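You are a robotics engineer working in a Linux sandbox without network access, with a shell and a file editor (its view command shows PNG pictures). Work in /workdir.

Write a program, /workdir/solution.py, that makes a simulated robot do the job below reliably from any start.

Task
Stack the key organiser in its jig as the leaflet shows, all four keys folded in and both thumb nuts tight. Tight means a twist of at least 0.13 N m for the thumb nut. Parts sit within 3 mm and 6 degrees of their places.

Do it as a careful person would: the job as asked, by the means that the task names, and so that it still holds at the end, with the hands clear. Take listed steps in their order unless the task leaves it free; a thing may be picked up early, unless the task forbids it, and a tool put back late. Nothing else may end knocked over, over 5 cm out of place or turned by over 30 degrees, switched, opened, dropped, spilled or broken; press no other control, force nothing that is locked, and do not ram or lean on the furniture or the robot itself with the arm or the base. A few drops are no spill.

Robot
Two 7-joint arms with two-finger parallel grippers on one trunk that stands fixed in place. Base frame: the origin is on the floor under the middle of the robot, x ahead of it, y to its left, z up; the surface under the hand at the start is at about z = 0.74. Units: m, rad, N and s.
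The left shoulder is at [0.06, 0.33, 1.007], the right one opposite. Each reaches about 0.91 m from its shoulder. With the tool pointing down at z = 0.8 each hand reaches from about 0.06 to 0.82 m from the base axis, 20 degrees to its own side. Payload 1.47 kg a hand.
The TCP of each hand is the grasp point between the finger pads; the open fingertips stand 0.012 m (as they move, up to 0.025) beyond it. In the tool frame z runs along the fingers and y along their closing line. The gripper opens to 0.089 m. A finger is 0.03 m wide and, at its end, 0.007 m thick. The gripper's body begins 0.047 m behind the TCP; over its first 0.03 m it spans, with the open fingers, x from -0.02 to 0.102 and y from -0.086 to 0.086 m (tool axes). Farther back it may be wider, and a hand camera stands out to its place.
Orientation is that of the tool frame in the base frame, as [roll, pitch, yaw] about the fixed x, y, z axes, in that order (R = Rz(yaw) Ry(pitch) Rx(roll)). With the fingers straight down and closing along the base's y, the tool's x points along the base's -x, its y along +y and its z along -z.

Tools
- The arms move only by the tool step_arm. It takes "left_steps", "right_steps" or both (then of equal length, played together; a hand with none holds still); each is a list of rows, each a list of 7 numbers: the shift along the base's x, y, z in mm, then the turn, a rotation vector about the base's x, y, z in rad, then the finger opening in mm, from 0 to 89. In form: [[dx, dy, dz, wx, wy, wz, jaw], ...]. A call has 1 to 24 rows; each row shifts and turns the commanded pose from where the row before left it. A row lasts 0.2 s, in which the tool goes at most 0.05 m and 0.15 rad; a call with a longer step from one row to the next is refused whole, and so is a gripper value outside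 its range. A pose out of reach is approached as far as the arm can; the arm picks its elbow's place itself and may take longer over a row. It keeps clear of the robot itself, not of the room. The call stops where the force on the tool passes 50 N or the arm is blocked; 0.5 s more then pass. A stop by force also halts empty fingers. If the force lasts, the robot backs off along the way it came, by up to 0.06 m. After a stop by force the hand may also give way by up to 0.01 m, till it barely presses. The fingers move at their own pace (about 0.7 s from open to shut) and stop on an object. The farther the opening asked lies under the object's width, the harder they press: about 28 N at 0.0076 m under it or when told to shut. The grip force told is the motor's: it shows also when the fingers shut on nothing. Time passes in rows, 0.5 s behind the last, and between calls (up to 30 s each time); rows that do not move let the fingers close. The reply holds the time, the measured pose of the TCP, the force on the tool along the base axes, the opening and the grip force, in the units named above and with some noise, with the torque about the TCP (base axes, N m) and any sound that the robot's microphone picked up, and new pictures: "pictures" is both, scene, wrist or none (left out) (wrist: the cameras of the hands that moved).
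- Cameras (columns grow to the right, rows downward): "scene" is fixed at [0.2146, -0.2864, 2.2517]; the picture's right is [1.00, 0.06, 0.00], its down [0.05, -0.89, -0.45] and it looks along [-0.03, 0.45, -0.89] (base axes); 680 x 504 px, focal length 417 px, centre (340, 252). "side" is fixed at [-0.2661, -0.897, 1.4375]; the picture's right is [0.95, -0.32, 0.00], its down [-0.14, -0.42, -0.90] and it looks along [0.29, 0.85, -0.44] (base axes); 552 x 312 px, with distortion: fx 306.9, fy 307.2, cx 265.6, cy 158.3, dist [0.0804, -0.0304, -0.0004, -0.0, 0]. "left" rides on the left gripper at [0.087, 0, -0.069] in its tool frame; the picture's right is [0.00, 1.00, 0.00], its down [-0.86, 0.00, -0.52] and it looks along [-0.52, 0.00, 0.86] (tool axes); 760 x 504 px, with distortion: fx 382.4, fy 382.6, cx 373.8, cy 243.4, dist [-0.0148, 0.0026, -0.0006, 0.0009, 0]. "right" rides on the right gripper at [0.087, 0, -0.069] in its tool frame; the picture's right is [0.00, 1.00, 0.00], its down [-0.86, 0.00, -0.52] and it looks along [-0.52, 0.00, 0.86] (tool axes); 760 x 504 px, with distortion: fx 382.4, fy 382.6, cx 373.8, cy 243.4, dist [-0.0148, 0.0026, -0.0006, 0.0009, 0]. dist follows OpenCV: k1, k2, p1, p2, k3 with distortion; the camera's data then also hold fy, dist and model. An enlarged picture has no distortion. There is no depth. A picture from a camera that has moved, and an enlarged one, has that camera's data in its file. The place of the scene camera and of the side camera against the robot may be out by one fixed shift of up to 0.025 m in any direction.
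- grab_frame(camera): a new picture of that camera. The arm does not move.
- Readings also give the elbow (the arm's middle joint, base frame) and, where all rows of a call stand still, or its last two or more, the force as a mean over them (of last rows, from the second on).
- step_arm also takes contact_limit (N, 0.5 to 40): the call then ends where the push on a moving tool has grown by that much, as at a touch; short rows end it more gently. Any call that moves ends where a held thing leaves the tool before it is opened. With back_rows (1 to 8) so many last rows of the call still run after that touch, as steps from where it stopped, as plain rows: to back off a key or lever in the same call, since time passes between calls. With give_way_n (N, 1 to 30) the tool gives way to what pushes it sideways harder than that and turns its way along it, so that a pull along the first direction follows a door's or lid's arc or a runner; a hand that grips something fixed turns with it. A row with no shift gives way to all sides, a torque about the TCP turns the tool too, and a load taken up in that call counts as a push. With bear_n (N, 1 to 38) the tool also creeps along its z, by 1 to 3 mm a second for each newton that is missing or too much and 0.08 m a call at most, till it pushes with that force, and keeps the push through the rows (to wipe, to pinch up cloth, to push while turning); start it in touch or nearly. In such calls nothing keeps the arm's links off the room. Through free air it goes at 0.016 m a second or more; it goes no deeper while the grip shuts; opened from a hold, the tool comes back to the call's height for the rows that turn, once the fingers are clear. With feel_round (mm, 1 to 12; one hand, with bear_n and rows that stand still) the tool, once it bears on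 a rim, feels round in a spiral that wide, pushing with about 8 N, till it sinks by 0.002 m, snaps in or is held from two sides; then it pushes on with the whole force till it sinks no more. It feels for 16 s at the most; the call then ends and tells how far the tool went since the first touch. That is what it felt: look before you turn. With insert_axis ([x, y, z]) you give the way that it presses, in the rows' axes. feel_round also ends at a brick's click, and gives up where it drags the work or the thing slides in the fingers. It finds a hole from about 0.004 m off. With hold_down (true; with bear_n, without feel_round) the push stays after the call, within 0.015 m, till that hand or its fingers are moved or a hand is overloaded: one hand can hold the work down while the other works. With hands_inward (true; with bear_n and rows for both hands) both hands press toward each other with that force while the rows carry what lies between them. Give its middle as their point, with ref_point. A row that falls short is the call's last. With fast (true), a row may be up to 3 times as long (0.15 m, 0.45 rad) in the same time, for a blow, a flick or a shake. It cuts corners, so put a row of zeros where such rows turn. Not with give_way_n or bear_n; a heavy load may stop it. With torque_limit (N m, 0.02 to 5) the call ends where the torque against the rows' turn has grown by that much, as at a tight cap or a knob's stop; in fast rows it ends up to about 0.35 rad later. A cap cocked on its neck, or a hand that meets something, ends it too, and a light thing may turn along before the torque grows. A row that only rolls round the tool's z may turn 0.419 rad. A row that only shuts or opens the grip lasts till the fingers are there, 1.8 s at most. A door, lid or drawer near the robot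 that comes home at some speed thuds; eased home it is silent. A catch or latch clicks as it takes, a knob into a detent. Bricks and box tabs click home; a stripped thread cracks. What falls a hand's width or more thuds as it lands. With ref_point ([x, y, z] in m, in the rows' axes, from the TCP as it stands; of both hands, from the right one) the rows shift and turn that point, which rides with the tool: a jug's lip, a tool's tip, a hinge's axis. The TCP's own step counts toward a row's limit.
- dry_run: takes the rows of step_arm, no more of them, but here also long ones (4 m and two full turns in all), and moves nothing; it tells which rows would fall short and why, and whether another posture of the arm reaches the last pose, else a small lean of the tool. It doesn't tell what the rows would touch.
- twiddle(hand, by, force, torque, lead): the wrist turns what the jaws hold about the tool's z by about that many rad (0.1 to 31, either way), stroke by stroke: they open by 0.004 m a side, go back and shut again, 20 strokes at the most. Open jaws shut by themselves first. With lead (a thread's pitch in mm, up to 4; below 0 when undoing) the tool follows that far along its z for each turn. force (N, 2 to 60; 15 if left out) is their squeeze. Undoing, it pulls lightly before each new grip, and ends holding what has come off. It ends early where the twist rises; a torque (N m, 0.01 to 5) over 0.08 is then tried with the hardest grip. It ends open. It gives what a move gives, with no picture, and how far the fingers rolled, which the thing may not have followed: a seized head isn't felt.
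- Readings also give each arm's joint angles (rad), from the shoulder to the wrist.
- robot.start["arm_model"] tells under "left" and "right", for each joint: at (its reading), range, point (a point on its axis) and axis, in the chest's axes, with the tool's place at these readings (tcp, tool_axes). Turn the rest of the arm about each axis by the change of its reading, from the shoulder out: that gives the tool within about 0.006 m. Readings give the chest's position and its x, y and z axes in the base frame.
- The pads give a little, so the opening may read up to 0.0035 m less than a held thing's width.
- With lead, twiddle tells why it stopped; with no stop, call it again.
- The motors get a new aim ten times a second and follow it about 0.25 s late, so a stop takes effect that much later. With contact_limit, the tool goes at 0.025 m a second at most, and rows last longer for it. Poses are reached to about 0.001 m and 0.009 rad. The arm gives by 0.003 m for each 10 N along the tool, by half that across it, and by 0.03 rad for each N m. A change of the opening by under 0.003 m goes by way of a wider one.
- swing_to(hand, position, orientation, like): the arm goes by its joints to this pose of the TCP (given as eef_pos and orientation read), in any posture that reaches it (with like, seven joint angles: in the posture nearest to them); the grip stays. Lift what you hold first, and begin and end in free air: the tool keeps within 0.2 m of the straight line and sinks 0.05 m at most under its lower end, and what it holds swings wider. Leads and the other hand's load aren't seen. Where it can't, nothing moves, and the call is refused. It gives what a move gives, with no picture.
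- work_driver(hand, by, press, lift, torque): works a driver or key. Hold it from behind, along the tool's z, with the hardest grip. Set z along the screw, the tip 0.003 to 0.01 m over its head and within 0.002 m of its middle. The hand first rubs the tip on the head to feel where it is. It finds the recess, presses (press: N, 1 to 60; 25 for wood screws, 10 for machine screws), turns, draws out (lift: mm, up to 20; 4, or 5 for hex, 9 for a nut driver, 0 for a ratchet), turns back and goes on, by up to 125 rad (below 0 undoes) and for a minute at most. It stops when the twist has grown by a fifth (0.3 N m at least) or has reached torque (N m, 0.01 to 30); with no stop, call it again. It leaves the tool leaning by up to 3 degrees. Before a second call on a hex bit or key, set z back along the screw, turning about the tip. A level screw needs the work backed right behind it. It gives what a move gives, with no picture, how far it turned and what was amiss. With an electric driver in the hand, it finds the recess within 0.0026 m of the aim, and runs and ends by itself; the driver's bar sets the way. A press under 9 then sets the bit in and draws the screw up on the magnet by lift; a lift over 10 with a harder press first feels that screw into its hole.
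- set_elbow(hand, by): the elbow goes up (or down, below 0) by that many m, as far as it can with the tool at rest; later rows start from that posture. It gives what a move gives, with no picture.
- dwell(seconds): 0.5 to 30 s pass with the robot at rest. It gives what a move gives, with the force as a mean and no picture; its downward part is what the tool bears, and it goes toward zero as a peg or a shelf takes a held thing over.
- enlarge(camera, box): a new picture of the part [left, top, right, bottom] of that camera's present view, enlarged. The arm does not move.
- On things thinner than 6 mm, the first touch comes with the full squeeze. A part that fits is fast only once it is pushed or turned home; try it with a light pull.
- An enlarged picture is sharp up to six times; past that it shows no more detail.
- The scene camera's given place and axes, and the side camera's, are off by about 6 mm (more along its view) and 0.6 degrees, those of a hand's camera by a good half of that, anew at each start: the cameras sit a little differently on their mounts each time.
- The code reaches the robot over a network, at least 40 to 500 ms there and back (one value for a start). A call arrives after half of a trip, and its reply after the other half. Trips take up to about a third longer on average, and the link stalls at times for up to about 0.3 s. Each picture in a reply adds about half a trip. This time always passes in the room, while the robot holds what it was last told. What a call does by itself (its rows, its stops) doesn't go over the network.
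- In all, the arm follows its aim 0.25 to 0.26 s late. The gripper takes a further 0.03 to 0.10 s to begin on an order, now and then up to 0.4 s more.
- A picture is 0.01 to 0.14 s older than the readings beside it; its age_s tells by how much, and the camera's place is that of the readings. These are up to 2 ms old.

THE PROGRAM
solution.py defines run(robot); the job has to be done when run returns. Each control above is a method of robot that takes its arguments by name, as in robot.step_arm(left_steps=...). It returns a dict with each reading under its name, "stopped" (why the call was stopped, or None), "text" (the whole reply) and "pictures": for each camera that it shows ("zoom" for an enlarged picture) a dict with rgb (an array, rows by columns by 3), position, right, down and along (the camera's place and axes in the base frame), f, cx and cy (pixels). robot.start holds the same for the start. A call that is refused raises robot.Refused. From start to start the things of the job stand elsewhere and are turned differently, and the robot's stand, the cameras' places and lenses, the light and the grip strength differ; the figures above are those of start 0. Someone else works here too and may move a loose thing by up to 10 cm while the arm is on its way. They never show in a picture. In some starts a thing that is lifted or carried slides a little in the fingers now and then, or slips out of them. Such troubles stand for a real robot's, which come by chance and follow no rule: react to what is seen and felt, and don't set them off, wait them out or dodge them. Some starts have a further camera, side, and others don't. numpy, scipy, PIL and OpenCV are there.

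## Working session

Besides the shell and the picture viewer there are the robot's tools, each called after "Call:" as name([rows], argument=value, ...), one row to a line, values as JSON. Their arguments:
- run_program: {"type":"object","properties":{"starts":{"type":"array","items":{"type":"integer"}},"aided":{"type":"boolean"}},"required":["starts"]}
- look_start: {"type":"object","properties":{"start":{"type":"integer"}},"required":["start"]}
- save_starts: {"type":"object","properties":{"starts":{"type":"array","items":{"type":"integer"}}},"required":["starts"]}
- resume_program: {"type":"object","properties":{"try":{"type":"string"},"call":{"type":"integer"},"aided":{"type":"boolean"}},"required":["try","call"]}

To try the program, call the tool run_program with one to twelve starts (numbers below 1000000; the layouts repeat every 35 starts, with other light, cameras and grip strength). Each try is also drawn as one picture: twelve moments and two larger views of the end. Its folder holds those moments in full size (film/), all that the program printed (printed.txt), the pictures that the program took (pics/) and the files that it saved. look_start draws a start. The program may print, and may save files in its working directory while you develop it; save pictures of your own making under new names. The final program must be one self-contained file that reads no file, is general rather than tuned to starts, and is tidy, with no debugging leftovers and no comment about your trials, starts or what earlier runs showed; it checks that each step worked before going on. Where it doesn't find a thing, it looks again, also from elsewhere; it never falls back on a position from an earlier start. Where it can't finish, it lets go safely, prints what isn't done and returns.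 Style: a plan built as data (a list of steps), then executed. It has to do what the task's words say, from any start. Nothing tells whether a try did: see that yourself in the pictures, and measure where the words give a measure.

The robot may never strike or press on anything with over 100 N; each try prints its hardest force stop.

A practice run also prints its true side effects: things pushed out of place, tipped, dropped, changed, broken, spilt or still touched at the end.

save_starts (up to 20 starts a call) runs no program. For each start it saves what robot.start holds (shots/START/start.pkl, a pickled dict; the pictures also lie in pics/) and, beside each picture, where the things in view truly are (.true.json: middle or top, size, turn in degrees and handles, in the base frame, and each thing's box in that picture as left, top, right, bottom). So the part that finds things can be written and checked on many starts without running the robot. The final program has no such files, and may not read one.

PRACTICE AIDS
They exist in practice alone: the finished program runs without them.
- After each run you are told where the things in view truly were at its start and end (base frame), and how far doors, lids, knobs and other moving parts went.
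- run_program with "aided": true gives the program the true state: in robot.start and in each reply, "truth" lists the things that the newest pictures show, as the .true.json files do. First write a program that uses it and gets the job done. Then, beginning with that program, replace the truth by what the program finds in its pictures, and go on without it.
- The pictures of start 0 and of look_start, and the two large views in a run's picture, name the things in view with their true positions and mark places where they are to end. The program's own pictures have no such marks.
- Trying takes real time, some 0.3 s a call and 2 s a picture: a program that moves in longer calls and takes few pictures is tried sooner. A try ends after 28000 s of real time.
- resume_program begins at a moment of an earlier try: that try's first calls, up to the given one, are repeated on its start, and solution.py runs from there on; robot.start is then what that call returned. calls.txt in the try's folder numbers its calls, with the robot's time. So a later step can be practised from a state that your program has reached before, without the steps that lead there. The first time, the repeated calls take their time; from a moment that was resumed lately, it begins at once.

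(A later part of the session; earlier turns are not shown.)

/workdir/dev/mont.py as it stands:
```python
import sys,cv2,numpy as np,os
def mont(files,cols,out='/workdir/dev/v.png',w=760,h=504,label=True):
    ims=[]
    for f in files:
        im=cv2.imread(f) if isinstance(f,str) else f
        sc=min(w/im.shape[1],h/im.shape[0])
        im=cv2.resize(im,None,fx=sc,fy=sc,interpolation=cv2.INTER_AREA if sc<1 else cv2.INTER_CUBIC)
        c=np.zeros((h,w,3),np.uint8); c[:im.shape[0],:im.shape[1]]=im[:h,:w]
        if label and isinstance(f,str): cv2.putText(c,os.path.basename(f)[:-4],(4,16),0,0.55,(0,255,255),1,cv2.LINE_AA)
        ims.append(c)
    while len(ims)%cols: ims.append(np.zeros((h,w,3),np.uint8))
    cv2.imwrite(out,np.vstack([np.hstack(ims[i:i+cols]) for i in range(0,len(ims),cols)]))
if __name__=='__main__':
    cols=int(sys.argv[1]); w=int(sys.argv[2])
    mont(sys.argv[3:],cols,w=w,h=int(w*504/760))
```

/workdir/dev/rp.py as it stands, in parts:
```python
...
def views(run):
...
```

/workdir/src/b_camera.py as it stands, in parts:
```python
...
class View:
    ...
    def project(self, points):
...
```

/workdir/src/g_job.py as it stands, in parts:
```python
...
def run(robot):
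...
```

```bash
cd /workdir; cat src/e_bench.py src/f_grip.py; cat dev/x_drops.py dev/tail.py dev/build.py dev/resume.py
```

```text
# ---------------------------------------------------------------- the bench

XS, YS = np.arange(-480.0, 420.0), np.arange(-300.0, 300.0)     # the mapped area, in the jig's frame
GEAR_HEIGHT = 170.0                                             # what is allowed for other people's things


@dataclass(eq=False)
class Part:
    kind: Kind
    pose: np.ndarray
    laid_down: bool = False                 # whether it has been put on the table to be taken afresh
    inverted: bool = False                  # a nut's thread bites one way up only, and its two faces look alike

    def outline(self):
        return carry(self.pose, self.kind.edges[:, 0])

    def tipping(self):
        """How far a nut is to be tipped over to fall from its side on its face, or from its wrong face on its side."""
        return 48 * DEG if self.kind is LYING_NUT else 75 * DEG * self.inverted


def hand_shape(width, gap):
    """Points under the fingers, as they shut from gap to width, and under the gripper and its camera."""
    def patch(xs, ys, z, step):
        x, y = (np.linspace(low, high, int((high - low) / step) + 2) for low, high in (xs, ys))
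        return np.array([(a, side * b, z) for a in x for b in y for side in (1, -1)])

    half = gap / 2
    fingers = [patch((-15, 15), (width / 2, half + 7), 0, 3), patch((-15, 15), (half + 8, half + 14), -12, 5),
               patch((-8, 8), (half + 15, half + 30), -50, 6)]
    body = [patch((-8, 8), (0, 54 + gap / 3), -64, 12), patch((-28, 28), (0, 52), -66, 14),
            patch((40, 108), (0, 14), -88, 14), patch((-58, -30), (0, 25), -102, 14), patch((-40, 40), (0, 54), -140, 20)]
    return np.vstack(fingers), np.vstack(body)


class Relief:
    """How high things stand on the table, millimetre by millimetre."""

    def __init__(self, jig, ground, solids):
        self.to_grid = shift(-XS[0], -YS[0], TABLE) @ inverse(jig)
        self.heights = ground.copy()
        for solid in solids:
            points = carry(self.to_grid, solid)
            mask = np.zeros(ground.shape, np.uint8)
            cv2.fillConvexPoly(mask, cv2.convexHull(points[:, 1::-1].round().astype(np.int32)), 1)
            self.heights = np.maximum(self.heights, mask * points[:, 2].max())
        self.close = ndimage.maximum_filter(self.heights, 3)
        self.wide = ndimage.maximum_filter(self.heights, 21) + 6

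    def depths(self, heights, poses, points):
        """How deep in the relief each point lies at each pose."""
        x, y, z = np.moveaxis(carry(self.to_grid @ poses, points), -1, 0)
        rows, columns = (np.clip(at.round().astype(int), 0, size - 1) for at, size in zip((x, y), heights.shape))
        return heights[rows, columns] - z

    def lift(self, poses, fingers):
        """How far each pose has to rise till the fingers are clear."""
        return self.depths(self.close, poses, fingers).max(axis=-1)

    def headroom(self, poses, shape):
        """The height at which each pose is well clear of things."""
        return poses[:, 2, 3] + self.depths(self.wide, poses, shape).max(axis=-1)

    def crowding(self, poses, body):
        """A cost for coming near to things with the gripper's body."""
        near, inside = ((self.depths(heights, poses, body) > 0).sum(axis=-1) for heights in (self.wide, self.close))
        return 2 * np.sqrt(near) + 5 * np.sqrt(inside)


class Bench:
    """What is known to stand on the table. The jig's x runs to the left along the posts, its y to the robot."""

    def __init__(self, jig):
        self.jig = jig
        self.loose, self.stacked = [], []
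        self.phantoms = []                  # parts that a close look did not find
        self.top_side = np.zeros(3)         # where the top of a nut points that is half turned over
        self.ground = np.full((len(XS), len(YS)), TABLE)
        self.bare = np.ones(self.ground.shape, bool)
        self.light = False                  # where something else than dark gear has been seen

    def map_ground(self, views):
        """Finds the bare table, the wooden boards, the leaflet and dark gear that stands about."""
        grid = level_grid(self.jig, XS[1::2], YS[1::2], BOARD)
        hsv, seen = map(np.array, zip(*[view.colours(grid) for view in views]))
        looks = seen.sum(axis=0)
        bare = (seen & (hsv[..., 1] < 0.17) & (hsv[..., 2] > 0.5)).sum(axis=0) > 0.5 * looks
        wood = (seen * woodiness(hsv, 12)).sum(axis=0) > 0.4 * looks
        wood[np.ix_(abs(XS[1::2]) < 92, abs(YS[1::2]) < 36)] = False
        wood = ndimage.binary_opening(ndimage.binary_fill_holes(ndimage.binary_closing(wood, iterations=2)), np.ones((15, 15)))
        self.light |= (seen & ((hsv[..., 2] > 0.72) | (hsv[..., 1] * hsv[..., 2] > 0.2))).any(axis=0)
        gear = ~self.light & (looks > 0)
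        front = np.flatnonzero(bare[abs(XS[1::2]) < 150].mean(axis=0) > 0.5).max(initial=0)
        gear[:, front:] = gear[abs(XS[1::2]) < 110] = False
        gear = ndimage.binary_opening(ndimage.binary_fill_holes(gear), np.ones((15, 15)))
        heights = np.select([gear, wood], [TABLE + GEAR_HEIGHT, BOARD], TABLE)
        self.ground, self.bare = (np.kron(coarse, np.ones((2, 2))) for coarse in (heights, bare))
        x, y, _ = np.moveaxis(level_grid(inverse(spot_leaflet(views, self.jig)) @ self.jig, XS, YS, TABLE), -1, 0)
        slope = np.minimum((5 - y) * np.tan(LEAFLET_SLOPE), LEAFLET_LENGTH * np.sin(LEAFLET_SLOPE) + 5)
        self.ground = np.maximum(self.ground, TABLE + slope * (abs(x) < LEAFLET_WIDTH / 2 + 1))

    def find_parts(self, views, wanted):
        """Looks for the kinds of part in the list, each as often as it is listed; what is out of sight is kept."""
        xs, ys = np.arange(XS[0], XS[-1], 1.5), np.arange(-220, 260, 1.5)
        kinds = sorted(set(wanted) | ({LYING_NUT} if NUT in wanted else set()), key=lambda kind: kind.height)
        sightings = [(sure, Part(kind, pose)) for kind in kinds for sure, pose in sight(views, kind, self.jig, xs, ys)]
        for part in self.loose:
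            sure = certainty(views, part.kind, part.pose)
            sightings.append((0.6 if sure is None else sure + 0.02, part))
        self.loose = []
        for sure, part in sorted(sightings, key=lambda sighting: -sighting[0] * self.trust(sighting[1])):
            lacking = sum(kind.name == part.kind.name for kind in wanted) > len(self.named(part.kind))
            if sure > 0.36 and lacking and self.has_room(part):
                self.loose.append(part)

    def trust(self, part):
        """Less for a sighting that is far from the jig, or where a close look has found nothing."""
        letdowns = sum(other.kind.name == part.kind.name and distance(other.pose, part.pose) < 12 for other in self.phantoms)
        return 0.5 ** letdowns * (1 - 0.25 * ramp(distance(part.pose, self.jig), 280, 420))

    def on_jig(self, part):
        x, y, _ = place_of(inverse(self.jig) @ part.pose)
        return abs(x) < 100 and abs(y) < 35 and part.pose[2, 3] > BOARD

    def named(self, kind):
        return [part for part in self.loose if part.kind.name == kind.name]

    def has_room(self, part):
        """Whether a part could be there: not inside another thing, and not in the air unless over the jig."""
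        x, y, _ = place_of(inverse(self.jig) @ part.pose)
        ground = self.ground[abs(XS - x).argmin(), abs(YS - y).argmin()]
        if ground > RIB + 15 or part.pose[2, 3] > RIB + 8 and not self.on_jig(part):
            return False
        middle = place_of(part.pose) + [0, 0, part.kind.height / 2]
        for other in self.loose + self.stacked:
            x, y, z = carry(inverse(other.pose), [middle])[0]
            beside = np.hypot(x - np.clip(x, other.kind.extent[0] + 9, other.kind.extent[1] - 9), y) > 10
            if not beside and (other in self.loose or other.kind is NUT or z < other.kind.height):
                return False
        return True

    def relief(self, *without):
        solids = [carry(self.jig, JIG_EDGES[:, 0])]
        solids += [carry(self.jig, spots(3, POST_TOP - TABLE, [x])) for x in (POST_SPAN, -POST_SPAN)]
        solids += [part.outline() for part in self.loose + self.stacked if part not in without]
        return Relief(self.jig, self.ground, solids)

    def free_spot(self, part):
        """A pose on the bare table before the jig with room for a part and the fingers beside it."""
        free = self.bare * (self.relief(part).close <= TABLE)
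        low, high = part.kind.extent
        room = ndimage.uniform_filter(free, (int(high - low + 45), 70))
        merit = room - 1e-4 * np.hypot(XS[:, None], 3 * (YS - 85)) - ((abs(XS[:, None]) > 200) | (abs(YS - 100) > 50))
        row, column = np.unravel_index(merit.argmax(), merit.shape)
        return self.jig @ shift(XS[row], YS[column]), (low + high) / 2


# ---------------------------------------------------------------- choosing a grip

SPARE = 6.0                                 # reach that an arm keeps in hand
ROLL_MARGIN = 25 * DEG
OPENING = 9.0                               # how much wider than a part the fingers open
DETOUR = 9.0                                # the cost of setting a part down to take it afresh
HOPELESS = 60.0                             # the cost of a grip that isn't worth trying
DRAG = 28.0                                 # how far a part is slid that no grip can take
PITCHES = np.array([0, 2, 4, 6, 9, 12, 15, 18, 21, 24, 27, -2, -4, -6, -9, -12, -15, -18, -21, -24, -27]) * DEG
SLIDES = np.array([0.0, 4.0, -4.0, 8.0, -8.0])


@dataclass
class Grip:
    """A way to take a part."""
    cost: float
    hand: Hand
    part: Part
    pose: np.ndarray                        # of the hand as it shuts
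    direct: bool                            # whether it can go on to its seat in this grip
    tipping: float                          # the change of pitch with which it is to be set down otherwise
    held: np.ndarray = None                 # the pose of the part in the hand


def holds(kind):
    """Poses of the hand in a part's frame, by yaw, pitch and slide along the pads."""
    yaws = np.arange(0, 360, 180 if kind.symmetry else 10) * DEG
    spins = np.array([turn(z=yaw) @ DOWN for yaw in yaws])
    pitches = np.array([turn(y=pitch) for pitch in PITCHES])
    slides = np.array([shift(x=slide) for slide in SLIDES])
    return spins[:, None, None] @ pitches[:, None] @ slides


def as_held(kind, pose):
    """A part's pose in the hand once the pads have centred it and squared it to themselves."""
    pitched = shift(pose[0, 3], 0, pose[2, 3]) @ turn(y=np.arctan2(pose[0, 2], pose[2, 2]))
    return pitched @ turn(z=np.pi * (kind.symmetry and pitched[:3, 0] @ pose[:3, 0] < 0))


def judge(hand, relief, kind, poses, tipping, drop=0.0):
    """Makes poses of the hand at a part fit the arm's reach and the room. Returns costs, poses and lifts."""
    shape = poses.shape[:-2]
    poses, tipped = hand.within_reach(poses.reshape(-1, 4, 4), SPARE)
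    fit = (tipped <= tipping) & (abs(hand.roll_at(poses) - np.pi) < np.pi - ROLL_MARGIN)
    cost, lift = np.full(len(poses), np.inf), np.zeros(len(poses))
    fingers, body = hand_shape(kind.width, kind.width + OPENING)
    lift[fit] = np.maximum(relief.lift(poses[fit], fingers) - drop, -kind.depth)
    poses[:, 2, 3] += lift
    bite = kind.height - lift[fit] - kind.width / 2 * abs(poses[fit, 2, 1])
    cost[fit] = ((tipped[fit] / (2 * DEG)) ** 2 + 10 * ramp(bite, min(kind.height, 6), 0) ** 2 + 100 * ramp(bite, 1.0, -1.0)
                 + relief.crowding(poses[fit], body) + ramp(hand.spare_reach(poses[fit]), 30, SPARE) / 2)
    return cost.reshape(shape), poses.reshape(*shape, 4, 4), lift.reshape(shape)


def plan_grip(bench, hand, part, seat, misses, near=None):
    """The best way for a hand to take a part that is to go to a seat: unlike those that missed, and near a pose."""
    kind, relief = part.kind, bench.relief(part)
    ways = holds(kind)
    pitches = PITCHES[:, None]
    cost, poses, lift = judge(hand, relief, kind, level(part.pose) @ ways, 10 * DEG)
    cost += (pitches / np.where(pitches > 0, 12 * DEG, 9 * DEG)) ** 2 + (SLIDES / (10 if kind.symmetry else 4)) ** 2
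    cost += 0.2 * abs(hand.roll_at(poses) - np.pi)
    closing = poses[..., :3, 1]
    cost += (closing @ part.pose[:3, 2] / (8 * DEG)) ** 2
    if kind is SPACER and abs(part.pose[2, 3] - RIB) < 1 and not bench.on_jig(part):
        cost += (closing @ part.pose[:3, 0] / (13 * DEG)) ** 4             # across its rib, whose ends stick out
    for miss in misses:
        cost += 3 * (distance(poses, miss) < 15) * ramp(abs(poses[..., :3, 0] @ miss[:3, 0]), 0.8, 1)
    if near is not None:
        cost += 3 * np.linalg.norm(poses[..., :3, :3] - near[:3, :3], axis=(-2, -1))
    onward, seated, seat_lift = judge(hand, relief, kind, seat @ ways, 5 * DEG, kind.drop)
    if kind is NUT:
        onward += (slant(seated) / (15 * DEG)) ** 2
    if kind.symmetry != 1:
        best = onward.argmin(axis=0)[None]
        onward, seat_lift = (np.take_along_axis(values, best, axis=0) for values in (onward, seat_lift))
    onward = onward + np.where(abs(poses[..., 2, 1]) > np.sin(4 * DEG), np.inf, 0)
    tipping = np.where(PITCHES > 0, -1, 1) * part.tipping()
    if part.tipping():
        landing = pitches + tipping[:, None]
        cost += np.where(abs(landing - 15 * DEG) < 43 * DEG, (landing / (15 * DEG)) ** 2, np.inf)
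        cost += 20 * (poses[..., :3, 0] @ bench.top_side * tipping[:, None] < 0)
    if part.tipping() or kind is NUT and slant(part.pose) > 10 * DEG:
        onward = onward + np.inf
    detour = 5 * DETOUR if part.laid_down and not part.tipping() else DETOUR
    total = cost + np.minimum(onward, detour)
    at = np.unravel_index(total.argmin(), total.shape)
    direct = onward[at] < detour
    extra = max(np.broadcast_to(seat_lift, lift.shape)[at] - lift[at], 0) if direct else 0
    return Grip(total[at], hand, part, raised(poses[at], extra), direct, tipping[at[1]])


def plan_arrival(bench, hand, part, held, targets):
    """The best of the poses that a held part may take. Returns its cost, the hand's pose and its lift there."""
    relief = bench.relief(part)
    poses, tipped = hand.within_reach(targets @ inverse(held), SPARE)
    poses[:, :3, 3] += place_of(targets) - place_of(poses @ held)
    fingers, body = hand_shape(part.kind.width, part.kind.width + OPENING)
    lift, roll = relief.lift(poses, fingers), hand.roll_at(poses)
    cost = ((tipped / (2 * DEG)) ** 2 + np.maximum(lift - part.kind.drop, 0) ** 2
            + relief.crowding(poses, body) + ramp(hand.spare_reach(poses), 30, SPARE) / 2
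            + 0.2 * abs(roll - hand.roll_at(hand.aim)) + 100 * (abs(roll - np.pi) > np.pi - 0.6 * ROLL_MARGIN)
            + 15 * ramp(slant(poses), 30 * DEG, 55 * DEG) * abs(roll - np.pi))
    return cost.min(), poses[cost.argmin()], lift[cost.argmin()]


def plan_drag(bench, hand, part):
    """Where shut fingers can press on a part that is hemmed in, and the shift that brings it into the open."""
    relief, top = bench.relief(part), level(part.pose @ shift(z=part.kind.height))
    poses, _ = hand.within_reach(spread_round(top, 4, 4, np.arange(0, 360, 15) * DEG) @ DOWN, SPARE + DRAG)
    fingers, body = hand_shape(0, 0)
    cost = (np.maximum(relief.lift(poses, fingers) + 1, 0) ** 2 + relief.crowding(poses, body) + distance(poses, top) / 4
            + slant(poses) / (5 * DEG) + (abs(hand.roll_at(poses) - np.pi) / 2) ** 4)
    ways = np.array([shift(DRAG * np.cos(way), DRAG * np.sin(way)) for way in np.arange(0, 360, 15) * DEG])
    outline = part.kind.edges[:, 0] * [1, 1, 0]
    jam = sum(relief.depths(relief.close, (np.eye(4) + share * (ways - np.eye(4))) @ part.pose, outline).clip(0, 8).mean(axis=-1)
              for share in (0.1, 0.5, 1))
    grips = ways[:, None] @ alike(part.kind, level(part.pose)) @ DOWN
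    cramp = relief.lift(grips, hand_shape(part.kind.width, part.kind.width + 2 * OPENING)[0]).clip(0, 8).min(axis=1)
    astray = distance(ways @ part.pose, bench.free_spot(part)[0]) / 100
    return poses[cost.argmin()], ways[np.argmin(jam + cramp / 2 + astray)]


def alike(kind, pose):
    """All poses in which a part sits as it does in this one."""
    return np.array([pose @ turn(z=yaw * DEG) for yaw in range(0, 360, {0: 10, 1: 360, 2: 180}[kind.symmetry])])



import random
_DROP = dict(rng=None, seen=set())
_bring0, _held0, _follow0 = Job.bring, Job.see_held, Hand.follow
def _rng(job):
    if _DROP['rng'] is None: _DROP['rng'] = random.Random(int(1e3 * abs(job.bench.jig[:2, 3].sum()) + 1e4 * job.hands[0].lens.mount[0, 3]))
    return _DROP['rng']
def _bring(self, hand, target):
    n = len(self.wanted)
    if n not in _DROP['seen']:
        _DROP['seen'].add(n); u = _rng(self).random()
        if u < 0.42:
            def cut(path, **o):
                del hand.follow
                k = max(2, int(len(path) * _rng(self).uniform(0.25, 0.98)))
                if k > 22: hand.follow(path[:k - 22]); path, k = path[k - 22:], 22
                tcps = [p @ TO_TCP for p in [hand.aim] + path[:k]]
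                rows = [[*map(float, place_of(b) - place_of(a)), *map(float, turn_between(a, b)), 0.0] for a, b in zip(tcps, tcps[1:])]
                hand.jaw = rows[-1][6] = rows[-2][6] = hand.gap + 6
                hand.read(hand.robot.step_arm(**{hand.side + '_steps': rows})); hand.aim = hand.pose
                print(f'  TEST DROP {self.grip.part.kind.name} at {place_of(inverse(self.bench.jig) @ hand.pose)}', flush=True)
                return 'test drop'
            hand.follow = cut
        elif u < 0.55: _DROP['hover'] = True
    return _bring0(self, hand, target)
def _held(self, grip):
    _held0(self, grip)
    if _DROP.pop('hover', False):
        grip.hand.set_jaw(grip.hand.gap + 6); print(f'  TEST DROP at hover {grip.part.kind.name}', flush=True); raise Mishap('test drop')
Job.bring, Job.see_held = _bring, _held
_survey0 = Job.survey
def _survey(self):
    if _t() > 1700: print('TEST TIMEOUT'); raise SystemExit
    r = _survey0(self)
    T = {}
    for l in LOG[-4:]:
        for t in l['truth'] or []:
            if any(k in t['name'] for k in ('key', 'nut', 'spacer', 'top bar')): T[t['name'], tuple(np.round(np.array(t['centre']) * 200))] = t
    if self.surveys > 1: print('  TRUE', ' '.join(f"{t['name'].split()[-1][:3]}{np.round(np.array(t['centre']) * 1000).astype(int)}t{t['tilt']}" for t in T.values() if t['tilt'] > 3 or t['centre'][2] < 0.7555), flush=True)
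    return r
Job.survey = _survey
for s in PLAN:
    if s.action is _survey0: s.action = _survey


# ======== dev logging
import pickle, sys
np.set_printoptions(suppress=True, linewidth=200, precision=1)
LOG = []; DEV = {}
def _t(): return max(h.reply['clock'] for h in DEV['job'].hands)
def _rel(p): return inverse(DEV['job'].bench.jig) @ p
_look = Hand.look
def look(self):
    v = _look(self); job = DEV['job']; f = sys._getframe(1); tag = f.f_code.co_name
    pic = dict(self.reply['pictures'][self.side]); name = f's{len(LOG):02d}_{tag}.png'
    cv2.imwrite(name, np.asarray(pic.pop('rgb'))[..., ::-1])
    loc = f.f_locals; part = loc.get('part') or (loc['grip'].part if 'grip' in loc else None)
    kind = loc.get('kind') or (part.kind if part else None)
    exp = loc['seat'] if tag in ('on_post', 'already_on') else self.pose @ loc['grip'].held if tag == 'see_held' else part.pose if part else None
    LOG.append(dict(tag=tag, side=self.side, pose=self.pose, pic=pic, file=name, gap=self.gap, truth=self.reply.get('truth'), t=self.reply['clock'],
                    mount=self.lens.mount.copy(), grey=self.lens.grey, jig=job.bench.jig if job.bench else None, kind=kind and ('lying' if kind is LYING_NUT else kind.name), expect=exp))
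    pickle.dump(LOG, open('log.pkl', 'wb')); return v
Hand.look = look
def _wrap(cls, name, show):
    old = getattr(cls, name)
    def new(self, *a, **k):
        r = old(self, *a, **k); s = show(self, r, *a, **k)
        if s: print(f'  {_t():.0f} {name} {s}', flush=True)
        return r
    setattr(cls, name, new)
def _pose(p): return f'{place_of(p)} h{heading(p)/DEG:.0f} s{slant(p)/DEG:.0f}'
def _grip(g): return f'{g.hand.side[0]} {g.part.kind.name} c{g.cost:.1f} {"direct" if g.direct else "VIA"} slant{slant(g.pose)/DEG:.0f} held{place_of(g.held)} gap{g.hand.gap:.1f} roll{g.hand.roll_at(g.pose)/DEG:.0f} tw{g.hand.twist:.1f}'
_init = Job.__init__
def init(self, *a): _init(self, *a); DEV['job'] = self
Job.__init__ = init
_wrap(Job, 'pick', lambda s, r, g: _grip(g))
_wrap(Job, 'approach', lambda s, r, *a: None if r.direct and r.cost < 4 else f'c{r.cost:.1f} {_pose(r.part.pose)}')
_wrap(Job, 'see_held', lambda s, r, g: _pose(g.held))
_wrap(Job, 'insert', lambda s, r, g, seat: f'{r} {place_of(inverse(seat) @ g.hand.pose @ g.held)} F{g.hand.reply[g.hand.side + "_wrist_force"]}')
_wrap(Hand, 'unwind', lambda s, r: f'{s.side[0]} twist {s.twist:.2f} err {distance(s.pose, s.aim):.1f}')
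_wrap(Hand, 'feel', lambda s, r, *a: f'{r:.1f}')
_wrap(Job, 'on_post', lambda s, r, h, k, seat: _pose(inverse(seat) @ r))
_wrap(Job, 'set_down', lambda s, r, g: _pose(g.part.pose))
_wrap(Job, 'screw', lambda s, r, n, t: f'{r} torque {t}')
_wrap(Job, 'straddle', lambda s, r, p, h: f'{r.side[0]} {place_of(inverse(p.pose) @ r.pose)} s{slant(r.pose)/DEG:.1f}')
_wrap(Job, 'jog', lambda s, r, h, z: f'{h.pose[2,3]-z:.1f}')
_wrap(Job, 'swing_back', lambda s, r, k, a: f'{k.kind.name} {a/DEG:.1f}')
_swung = find_swung
def find_swung(view, kind, seat):
    p = _swung(view, kind, seat); print(f'  swung {kind.name} {wrap(heading(p)-heading(seat))/DEG:.1f} agree {agreement([view], kind.edges, p):.2f}'); return p
_wrap(Job, 'find_jig', lambda s, r: _pose(s.bench.jig))
_wrap(Bench, 'find_parts', lambda s, r, *a: _pose(s.jig) + ' | ' + ' '.join(f'{"LY" if p.kind is LYING_NUT else p.kind.name[:3]}{place_of(p.pose).round().astype(int)}' for p in s.loose))
_wrap(Hand, 'home_in', lambda s, r, t: None if np.linalg.norm((t - s.pose)[:2, 3]) < 0.6 else f'{(t - s.pose)[:2, 3]}')
_read = Hand.read; _YAW = {}
def read(self, reply):
    _read(self, reply); ch = []
    if 'fingers rolled' in reply: print(f"  {reply['clock']:.0f} twiddle {reply['fingers rolled']} {reply['stopped'] or ''} s{slant(self.pose)/DEG:.1f}", flush=True)
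    for t in reply.get('truth') or []:
        if 'key' in t['name'] and 0.7595 < t['centre'][2] < 0.772:
            y = abs(t['yaw'])
            if abs(_YAW.get(t['name'], 90) - y) > 1.5 and 'job' in DEV and not (DEV['job'].grip and DEV['job'].grip.part.kind.name == t['name']): _YAW[t['name']] = y; ch.append(f"{t['name'][:3]}{y:.0f}")
    if ch: print(f"  {reply['clock']:.0f} YAW", *ch)
Hand.read = read
_wrap(Job, 'drag', lambda s, r, h, p: f'{h.side[0]} {p.kind.name} from {_pose(p.pose)}')
"""build.py [dev] [extra-file]: writes solution.py"""
import glob,sys
s=''.join(open(f).read() for f in sorted(glob.glob('/workdir/src/*.py')))
if 'dev' in sys.argv[1:2]:
    s+=open('/workdir/dev/tail.py').read()
    for f in sys.argv[2:]: s+=open(f).read() if f.endswith('.py') else f+'\n'
compile(s,'solution','exec'); open('/workdir/solution.py','w').write(s); print(len(s.splitlines()),'lines')
"resume.py run:clock:first:last[,..] [extra code]: builds a dev solution that takes the plan up at step first"
import sys,pickle,subprocess
C={}
for spec in sys.argv[1].split(','):
    run,t,a,b=spec.split(':')
    L=pickle.load(open(f'/workdir/runs/{run}/log.pkl','rb')); lens={l['side']:(l['mount'].tolist(),l['grey'].tolist()) for l in L if l['grey'] is not None}
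    C[float(t)]=(lens,L[-1]['jig'].tolist(),int(a),int(b))
code=f'''
def run(robot):
    C = {C}; lens, jig, a, b = C[min(C, key=lambda t: abs(t - robot.start['clock']))]
    job = Job(robot, [s.arguments[0] for s in PLAN[a:] if s.action is Job.stack])
    for h in job.hands:
        if h.side in lens: m, g = lens[h.side]; h.lens = Lens(np.array(m), np.array(g))
        h.jaw = min(max(h.gap, 27), 89)
    job.bench = Bench(np.array(jig))
    job.bench.stacked = [Part(s.arguments[0], job.seat(*s.arguments[1:])) for s in PLAN[:a] if s.action is Job.stack]
    job.busy = sorted(job.hands, key=lambda h: h.pose[2, 3])[:1]
    job.recover(); job.survey()
    PREP(job)
    for step in PLAN[a:b]:
        if not carry_out(job, step): print('FAILED', step.text); break
    job.withdraw()
def PREP(job): pass
'''
subprocess.run(['python3','/workdir/dev/build.py','dev',code]+sys.argv[2:])
```

```bash
cd /workdir; cp -r src dev/src_v5; python3 dev/build.py; for s in 147 159 151; do echo "=== $s"; grep -v "^  [0-9]* home_in" runs/028_start$s/printed.txt | cut -c1-260 | head -40; done; cat dev/t_show.py
```

```text
1487 lines
=== 147
  10 unwind r twist 1.09 err 0.3
  58 unwind r twist 0.06 err 0.2
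  79 find_parts [680.  -35.1 740. ] h90 s0 | thu[537 -70 740] spa[ 686 -198  756] spa[ 685 -258  756] yel[552 138 756] blu[683 182 756] gre[639 168 756] red[596 153 756] thu[ 706 -132  740] top[ 742 -229  756]
  133 pick l red key c0.2 direct slant2 held[-0.3  0.  -0.8] gap21.8 roll126 tw0.1
  138 see_held [-0.3  0.  -0.8] h-0 s2
  TEST DROP at hover red key
While trying to put the red key on the left post: test drop.
  161 unwind l twist 0.71 err 0.3
  167 unwind r twist 0.47 err 0.3
  173 find_parts [680.  -35.1 740. ] h90 s0 | spa[ 686 -198  756] thu[537 -70 740] spa[ 685 -258  756] blu[683 182 756] yel[552 138 756] gre[639 168 756] thu[ 706 -132  740] top[ 742 -229  756] red[679  10 780]
  TRUE key[680  -5 774]t41 nut[537 -70 745]t0 nut[ 706 -132  745]t0
  221 approach c6.1 [680.    8.5 780.3] h-93 s25
While trying to put the red key on the left post: the red key is not in the fingers.
  236 YAW red94
  244 unwind l twist 0.03 err 0.3
  255 unwind l twist 0.43 err 0.2
  265 find_parts [680.  -35.1 740. ] h90 s0 | spa[ 685 -258  756] spa[ 686 -198  756] thu[537 -70 740] blu[683 182 756] top[ 742 -229  756] gre[639 168 756] yel[552 138 756] thu[ 706 -132  740] red[ 826 -492  748]
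  TRUE key[683  -7 768]t90 nut[537 -70 745]t0 nut[ 706 -132  745]t0
While trying to put the red key on the left post: no red key is seen where a hand can take it.
  329 find_parts [680.  -35.1 740. ] h90 s0 | thu[537 -70 740] spa[ 686 -198  756] spa[ 685 -258  756] yel[552 138 756] top[ 742 -229  756] blu[683 182 756] thu[ 706 -132  740] gre[639 168 756] red[ 826 -492  748]
  TRUE key[683  -7 768]t90 nut[537 -70 745]t0 nut[ 706 -132  745]t0
While trying to put the red key on the left post: no red key is seen where a hand can take it.
  390 unwind r twist 0.44 err 0.1
  396 find_parts [680.  -35.1 740. ] h90 s0 | thu[537 -70 740] spa[ 686 -198  756] spa[ 685 -258  756] blu[683 182 756] thu[ 706 -132  740] yel[552 138 756] top[ 742 -229  756] gre[639 168 756] red[ 826 -492  748]
  TRUE key[683  -7 768]t90 nut[537 -70 745]t0 nut[ 706 -132  745]t0
While trying to put the red key on the left post: no red key is seen where a hand can take it.
  460 find_parts [680.  -35.1 740. ] h90 s0 | spa[ 685 -258  756] spa[ 686 -198  756] thu[537 -70 740] blu[683 182 756] top[ 742 -229  756] gre[639 168 756] yel[551 139 756] thu[ 706 -132  740] red[680  11 756]
  TRUE key[683  -7 768]t90 nut[537 -70 745]t0 nut[ 706 -132  745]t0
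While trying to put the red key on the left post: the red key is not where it was seen.
  526 unwind l twist 0.70 err 0.3
  538 find_parts [680.  -35.1 740. ] h90 s0 | thu[537 -70 740] spa[ 686 -198  756] spa[ 685 -258  756] yel[552 139 756] blu[683 182 756] top[ 742 -229  756] gre[639 168 756] thu[ 706 -132  740]
  TRUE key[683  -7 768]t90 nut[537 -70 745]t0 nut[ 706 -132  745]t0
While trying to put the red key on the left post: no red key is seen where a hand can take it.
  592 unwind l twist 0.62 err 0.1
  599 unwind r twist 0.42 err 0.4
  605 find_parts [680.  -35.1 740. ] h90 s0 | spa[ 686 -198  756] spa[ 685 -258  756] thu[537 -70 740] blu[683 182 756] yel[552 139 756] gre[640 167 756] thu[ 706 -132  740] top[ 742 -229  756]
  TRUE key[683  -7 768]t90 nut[537 -70 745]t0 nut[ 706 -132  745]t0
While trying to put the red key on the left post: no red key is seen where a hand can take it.
  659 unwind l twist 0.53 err 0.4
  670 find_parts [680.  -35.1 740. ] h90 s0 | spa[ 686 -198  756] spa[ 685 -258  756] thu[537 -70 740] blu[683 182 756] top[ 742 -229  756] thu[ 706 -132  740] yel[552 139 756] gre[640 167 756] red[ 827 -492  748]
=== 159
  9 unwind r twist 1.09 err 0.1
  57 unwind r twist 0.08 err 0.3
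  76 find_parts [680.1 -35.1 740. ] h90 s0 | spa[ 629 -183  756] spa[ 633 -242  756] thu[596 -54 740] thu[ 734 -113  740] blu[694 193 756] top[ 687 -209  756] yel[557 183 756] gre[648 190 756] red[603 186 756]
  133 pick l red key c0.3 direct slant2 held[-0.   0.  -0.4] gap22.0 roll108 tw0.1
  139 see_held [-0.5  0.   1. ] h0 s7
  TEST DROP at hover red key
While trying to put the red key on the left post: test drop.
  165 unwind l twist 0.69 err 0.0
  174 unwind r twist 0.59 err 0.3
  180 find_parts [680.1 -35.1 740. ] h90 s0 | spa[ 629 -183  756] spa[ 633 -242  756] thu[596 -54 740] thu[ 734 -113  740] top[ 687 -209  756] blu[694 193 756] yel[557 183 756] gre[648 190 756] red[679  10 778]
  TRUE key[680  -5 775]t29 nut[596 -54 745]t0 nut[ 734 -113  745]t0
  233 pick l red key c1.8 direct slant2 held[ 0.4  0.  -0.7] gap22.4 roll115 tw0.0
  233 insert False [ 0.6 -0.7 31.2] F[0.8, 0.1, 0.0]
  244 set_down [596.   22.4 740. ] h-90 s0
While trying to put the red key on the left post: the red key is not where it was seen.
  261 unwind l twist 0.05 err 0.3
  272 unwind l twist 0.44 err 0.1
  281 find_parts [680.1 -35.1 740. ] h90 s0 | spa[ 629 -183  756] spa[ 633 -242  756] thu[596 -54 740] thu[ 734 -113  740] top[ 687 -209  756] blu[694 193 756] gre[648 190 756] yel[557 183 756] red[ 825 -492  748]
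  TRUE key[596   2 749]t90 nut[596 -54 745]t0 nut[ 734 -113  745]t0
While trying to put the red key on the left post: no red key is seen where a hand can take it.
  348 find_parts [680.1 -35.1 740. ] h90 s0 | spa[ 629 -183  756] spa[ 633 -242  756] thu[596 -54 740] thu[ 734 -113  740] blu[694 193 756] top[ 687 -209  756] yel[557 183 756] gre[648 190 756] red[ 825 -492  748]
  TRUE key[596   2 749]t90 nut[596 -54 745]t0 nut[ 734 -113  745]t0
While trying to put the red key on the left post: no red key is seen where a hand can take it.
  408 unwind r twist 0.27 err 0.2
  413 find_parts [680.1 -35.1 740. ] h90 s0 | spa[ 629 -183  756] spa[ 633 -242  756] thu[ 734 -113  740] thu[596 -54 740] top[ 687 -209  756] blu[694 193 756] yel[557 183 756] gre[648 190 756] red[ 825 -492  748]
  TRUE key[596   2 749]t90 nut[596 -54 745]t0 nut[ 734 -113  745]t0
While trying to put the red key on the left post: no red key is seen where a hand can take it.
  451 unwind r twist 0.48 err 0.4
  477 find_parts [680.1 -35.1 740. ] h90 s0 | spa[ 633 -242  756] spa[ 629 -183  756] thu[596 -54 740] thu[ 734 -113  740] top[ 687 -209  756] blu[694 193 756] gre[648 190 756] yel[557 183 756] red[ 825 -492  748]
  TRUE key[596   2 749]t90 nut[596 -54 745]t0 nut[ 734 -113  745]t0
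While trying to put the red key on the left post: no red key is seen where a hand can take it.
  544 find_parts [680.1 -35.1 740. ] h90 s0 | spa[ 629 -183  756] spa[ 633 -242  756] thu[596 -54 740] thu[ 734 -113  740] blu[694 193 756] top[ 687 -209  756] yel[557 183 756] gre[648 190 756] red[ 825 -492  748]
  TRUE key[596   2 749]t90 nut[596 -54 745]t0 nut[ 734 -113  745]t0
While trying to put the red key on the left post: no red key is seen where a hand can take it.
  591 unwind l twist 0.45 err 0.3
  611 find_parts [680.1 -35.1 740. ] h90 s0 | spa[ 629 -183  756] spa[ 633 -242  756] thu[596 -54 740] thu[ 734 -113  740] top[ 687 -209  756] blu[694 193 756] yel[557 183 756] gre[648 190 756] red[ 825 -492  748]
  TRUE key[596   2 749]t90 nut[596 -54 745]t0 nut[ 734 -113  745]t0
While trying to put the red key on the left post: no red key is seen where a hand can take it.
  675 find_parts [680.1 -35.1 740. ] h90 s0 | spa[ 633 -242  756] spa[ 629 -183  756] thu[596 -54 740] thu[ 734 -113  740] top[ 687 -209  756] blu[694 193 756] gre[648 190 756] yel[557 183 756] red[ 825 -492  748]
  TRUE key[596   2 749]t90 nut[596 -54 745]t0 nut[ 734 -113  745]t0
=== 151
  9 unwind r twist 1.13 err 0.3
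  47 unwind r twist 0.01 err 0.1
  64 find_parts [680.  -35.1 740. ] h90 s0 | spa[ 608 -171  756] thu[569 -72 740] spa[ 615 -230  756] blu[735 181 756] yel[598 168 756] top[ 667 -194  756] thu[ 565 -344  740] gre[690 177 756] red[644 172 756]
  116 pick l red key c0.3 direct slant2 held[-0.1  0.  -1.3] gap22.2 roll111 tw0.1
  120 see_held [ 0.1  0.  -1.3] h0 s2
  125 insert True [0.5 0.6 1.7] F[0.6, 0.8, 1.5]
  129 on_post [0. 0. 0.] h-0 s0
  147 pick l blue key c1.8 direct slant9 held[-0.4  0.   0.8] gap22.0 roll288 tw0.2
  156 see_held [-0.2  0.   0.8] h180 s9
  165 insert True [-0.3 -0.4  1.2] F[0.7, -0.4, -0.6]
  169 on_post [ 0.4 -0.4  0. ] h-0 s0
  200 pick r spacer c0.4 direct slant2 held[-0.7  0.  -1.9] gap19.9 roll103 tw0.3
  TEST DROP spacer at [ 4.2 17.3 49.4]
While trying to put a spacer on the left post: test drop.
  221 unwind l twist 0.49 err 0.3
  234 unwind r twist 0.53 err 0.3
  238 find_parts [680.  -35.1 740. ] h90 s0 | spa[ 615 -230  756] thu[569 -72 740] yel[598 168 756] top[ 667 -194  756] gre[690 177 756] thu[ 565 -344  740] spa[471  90 740]
  TRUE spa[508 -33 749]t90 nut[ 565 -344  745]t0 nut[569 -73 745]t0
  284 pick r spacer c0.4 direct slant2 held[ 0.   0.  -1.1] gap20.0 roll97 tw0.3
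  290 see_held [ 0.2  0.  -1. ] h-180 s2
  296 insert True [0.1 0.2 2. ] F[-1.4, 1.2, 1.1]
  299 on_post [0.4 0.4 0. ] h-0 s0
While trying to put a spacer on the right post: the spacer is not where it was seen.
  335 find_parts [680.  -35.1 740. ] h90 s0 | thu[569 -72 740] top[ 667 -194  756] yel[598 168 756] gre[690 177 756] thu[ 564 -344  740] spa[481 -17 756]
  TRUE spa[508 -33 749]t90 nut[ 565 -344  745]t0 nut[569 -73 745]t0
While trying to put a spacer on the right post: the spacer is not where it was seen.
  398 find_parts [680.  -35.1 740. ] h90 s0 | thu[569 -72 740] yel[598 168 756] thu[ 564 -344  740] top[ 667 -194  756] gre[690 177 756] spa[ 472 -354  740]
  TRUE spa[508 -33 749]t90 nut[ 565 -344  745]t0 nut[569 -73 745]t0
While trying to put a spacer on the right post: the spacer is not where it was seen.
  448 unwind l twist 0.58 err 0.2
  458 unwind r twist 0.43 err 0.3
  462 find_parts [680.  -35.1 740. ] h90 s0 | thu[569 -72 740] yel[598 168 756] top[ 667 -194  756] gre[690 177 756] thu[ 564 -344  740] spa[ 552 -493  740]
  TRUE spa[508 -33 749]t90 nut[ 565 -344  745]t0 nut[569 -73 745]t0
While trying to put a spacer on the right post: the spacer is not where it was seen.
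  522 find_parts [680.  -35.1 740. ] h90 s0 | thu[569 -72 740] yel[598 168 756] top[ 667 -194  756] gre[690 177 756] thu[ 564 -344  740] spa[ 585 -406  748]
  TRUE spa[508 -33 749]t90 nut[ 565 -344  745]t0 nut[569 -73 745]t0
While trying to put a spacer on the right post: stopped in row 24 (right hand): the force on the tool changed by as much as was asked; the commanded pose now lies on the row's line, as far along as the tool got.
  588 find_parts [680.  -35.1 740. ] h90 s0 | thu[569 -72 740] yel[598 168 756] gre[690 177 756] top[ 667 -194  756] thu[ 564 -344  740] spa[ 473 -353  740]
  TRUE spa[508 -33 749]t90 nut[ 565 -344  745]t0 nut[569 -73 745]t0
While trying to put a spacer on the right post: the spacer is not where it was seen.
"t_show.py run:idx ... : crop round the expected part, with expected (red) and fitted (green) outlines"
from rp import *
C={}; ims=[]
for a in sys.argv[1:]:
    run,idx=a.split(':')
    if run not in C: C[run]=views(run)
    V,J=C[run]
    for i in idx.split(','):
        v=V[int(i)]; l=v.l; k=KIND[l['kind']]; E=l['expect']
        if v.tag=='see_held': r=find_held(v,k,E)
        elif v.tag in('on_post','stack','already_on'): r=find_on_post(v,k,E)
        else: r=find_near([v],k,E)[1]
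        S=3; im=draw(v,k.edges,E,col=(0,0,255),S=S)
        if r is not None: im=draw(v,k.edges,r,im,S=S)
        c=(v.project(place_of(E))*S).astype(int); w=200
        im=cv2.copyMakeBorder(im,w,w,w,w,0)[c[1]:c[1]+2*w,c[0]:c[0]+2*w]
        im=(255*(im/255.)**0.65).astype('u1'); cv2.putText(im,f'{run[-2:]}:{i} {v.tag}',(4,16),0,0.5,(0,255,255)); ims.append(im)
        T=[t for t in l['truth'] or [] if KIND.get(t['name']) and KIND[t['name']].name==k.name]
        if T:
            t=min(T,key=lambda t:distance(tpose(t),E)); F=v.pose if v.tag=='see_held' else E
            print(a[:11],i,v.tag,k.name,'exp',place_of(inverse(F)@E),'fit',None if r is None else place_of(inverse(F)@r),'true',place_of(inverse(F)@tpose(t)),'tilt',t['tilt'],'yaw',t['yaw'],'gap',round(v.gap,1),'agree %.2f'%agreement([v],k.edges,E),'' if r is None else '%.2f s%.0f'%(agreement([v],k.edges,r),slant(r)/DEG))
mont(ims,min(4,len(ims)),w=400,h=400)
```

```bash
cd /workdir; cat dev/rp.py; ls runs/028_start159/*.png | head -40; ls runs/028_start147/*.png | head -40
```

```text
"replay helpers"
import pickle,glob,sys,time,os,numpy as np,cv2
sys.path.insert(0,'/workdir/dev')
from mont import mont
np.set_printoptions(suppress=True,linewidth=220,precision=1)
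exec(compile(''.join(open(f).read() for f in sorted(glob.glob('/workdir/src/*.py'))),'src','exec'),globals())
KIND={'red key':RED_KEY,'blue key':BLUE_KEY,'yellow key':YELLOW_KEY,'green key':GREEN_KEY,'white spacer':SPACER,'spacer':SPACER,'orange top bar':TOP_BAR,'top bar':TOP_BAR,'thumb nut':NUT,'lying':LYING_NUT}
ALL=[RED_KEY,BLUE_KEY,YELLOW_KEY,GREEN_KEY,SPACER,SPACER,TOP_BAR,NUT,NUT]
def views(run):
    d=f'/workdir/runs/{run}'; L=pickle.load(open(d+'/log.pkl','rb')); lens={}
    for l in L: lens[l['side']]=Lens(l['mount'],l['grey'])
    V=[]
    for l in L:
        v=View(dict(l['pic'],rgb=cv2.imread(d+'/'+l['file'])[...,::-1]),l['pose'],l['gap'],lens[l['side']]); v.l=l; v.gap=l['gap']; v.side=l['side']; v.tag=l['tag']; V.append(v)
    for side in lens:
        if lens[side].grey is None:
            W=[v for v in V if v.side==side and v.l['jig'] is not None]; J=L[-1]['jig']
            J=calibrate(W,J,0.3 if len(lens)>1 else 10); L[-1]['jig']=J; lens[side].grey=np.mean([table_grey(v,J) for v in W if v.pose[2,3]>900],axis=0)
    return V,L[-1]['jig']
def stations(V): return [v for v in V if v.tag=='look_from' and v.l['jig'] is not None and v.pose[2,3]>900][:4]
def tpose(t):
    k=KIND[t['name']]; c=np.array(t['centre'])*1000
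    P=shift(*c)@turn(z=t['yaw']*DEG)@shift(-15.7 if k.symmetry==1 else 0,0,-k.height/2)
    for z in (740,748,756,758.3,763.3,766.3,771.3):
        if abs(P[2,3]-z)<0.9: P[2,3]=z
    return P
def draw(v,edges,pose,im=None,col=(0,255,0),S=1):
    if im is None: im=cv2.resize(v.rgb.astype('u1')[...,::-1],None,fx=S,fy=S,interpolation=cv2.INTER_CUBIC)
    px,n,seen=v.trace(edges,pose)
    for p in px[seen]: cv2.circle(im,tuple(((p+.5)*S-.5).round().astype(int)),0,col,-1)
    return im
def hmap(H):
    im=cv2.applyColorMap(np.clip(np.sqrt(np.maximum(H-740,0))*16,0,255).astype('u1').T.copy(),cv2.COLORMAP_TURBO); return im
class FakeRobot:
    class Refused(Exception): pass
    start={s+k:v for s,y in(('left',.2),('right',-.2)) for k,v in {'_eef_pos':[.4,y,1.0],'_orientation':[3.14,0,0],'_finger_gap':.089,'_joint angles':[0]*7}.items()}
runs/028_start159/film.png
runs/028_start159/s00_look_from.png
runs/028_start159/s01_look_from.png
runs/028_start159/s02_look_from.png
runs/028_start159/s03_look_from.png
runs/028_start159/s04_look_from.png
runs/028_start159/s05_look_from.png
runs/028_start159/s06_look_from.png
runs/028_start159/s07_look_from.png
runs/028_start159/s08_look_from.png
runs/028_start159/s09_approach.png
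runs/028_start159/s10_approach.png
runs/028_start159/s11_see_held.png
runs/028_start159/s12_look_from.png
runs/028_start159/s13_look_from.png
runs/028_start159/s14_look_from.png
runs/028_start159/s15_look_from.png
runs/028_start159/s16_approach.png
runs/028_start159/s17_approach.png
runs/028_start159/s18_approach.png
runs/028_start159/s19_look_from.png
runs/028_start159/s20_look_from.png
runs/028_start159/s21_look_from.png
runs/028_start159/s22_look_from.png
runs/028_start159/s23_look_from.png
runs/028_start159/s24_look_from.png
runs/028_start159/s25_look_from.png
runs/028_start159/s26_look_from.png
runs/028_start159/s27_look_from.png
runs/028_start159/s28_look_from.png
runs/028_start159/s29_look_from.png
runs/028_start159/s30_look_from.png
runs/028_start159/s31_look_from.png
runs/028_start159/s32_look_from.png
runs/028_start159/s33_look_from.png
runs/028_start159/s34_look_from.png
runs/028_start159/s35_look_from.png
runs/028_start159/s36_look_from.png
runs/028_start159/s37_look_from.png
runs/028_start159/s38_look_from.png
runs/028_start147/film.png
runs/028_start147/s00_look_from.png
runs/028_start147/s01_look_from.png
runs/028_start147/s02_look_from.png
runs/028_start147/s03_look_from.png
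runs/028_start147/s04_look_from.png
runs/028_start147/s05_look_from.png
runs/028_start147/s06_look_from.png
runs/028_start147/s07_look_from.png
runs/028_start147/s08_look_from.png
runs/028_start147/s09_approach.png
runs/028_start147/s10_approach.png
runs/028_start147/s11_see_held.png
runs/028_start147/s12_look_from.png
runs/028_start147/s13_look_from.png
runs/028_start147/s14_look_from.png
runs/028_start147/s15_look_from.png
runs/028_start147/s16_approach.png
runs/028_start147/s17_approach.png
runs/028_start147/s18_look_from.png
runs/028_start147/s19_look_from.png
runs/028_start147/s20_look_from.png
runs/028_start147/s21_look_from.png
runs/028_start147/s22_look_from.png
runs/028_start147/s23_look_from.png
runs/028_start147/s24_look_from.png
runs/028_start147/s25_look_from.png
runs/028_start147/s26_look_from.png
runs/028_start147/s27_look_from.png
runs/028_start147/s28_look_from.png
runs/028_start147/s29_look_from.png
runs/028_start147/s30_look_from.png
runs/028_start147/s31_look_from.png
runs/028_start147/s32_look_from.png
runs/028_start147/s33_look_from.png
runs/028_start147/s34_approach.png
runs/028_start147/s35_look_from.png
runs/028_start147/s36_look_from.png
runs/028_start147/s37_look_from.png
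runs/028_start147/s38_look_from.png
```

```bash
cd /workdir/dev; cat > t_crop.py <<'EOF'
"t_crop.py run:idx,idx:x,y,z[:half] ... : crop round a world point"
from rp import *
C={}; ims=[]
for a in sys.argv[1:]:
    f=a.split(':'); run,idx,P=f[:3]; w=int(f[3]) if len(f)>3 else 66
    if run not in C: C[run]=views(run)
    V,J=C[run]; P=np.array([float(x) for x in P.split(',')])
    for i in idx.split(','):
        v=V[int(i)]; c=v.project(P).astype(int)
        im=cv2.copyMakeBorder(v.rgb.astype('u1')[...,::-1],w+400,w+400,w+400,w+400,0)[c[1]+400:c[1]+400+2*w,c[0]+400:c[0]+400+2*w]
        if im.shape[:2]!=(2*w,2*w): continue
        im=cv2.resize(im,(400,400),interpolation=cv2.INTER_CUBIC)
        im=(255*(im/255.)**0.75).astype('u1'); cv2.putText(im,f'{run[-3:]}:{i} {v.tag}',(4,16),0,0.5,(0,255,255)); ims.append(im)
mont(ims,min(4,len(ims)),w=400,h=400)
EOF
python3 t_crop.py 028_start159:16,17,18:680,0,778 028_start159:18:596,5,750 028_start147:16,17:680,0,778 028_start147:18,19,20:683,-7,768:40 028_start159:20,21:596,2,749:40 028_start147:34:683,-7,768
```

```text
(no output)
```

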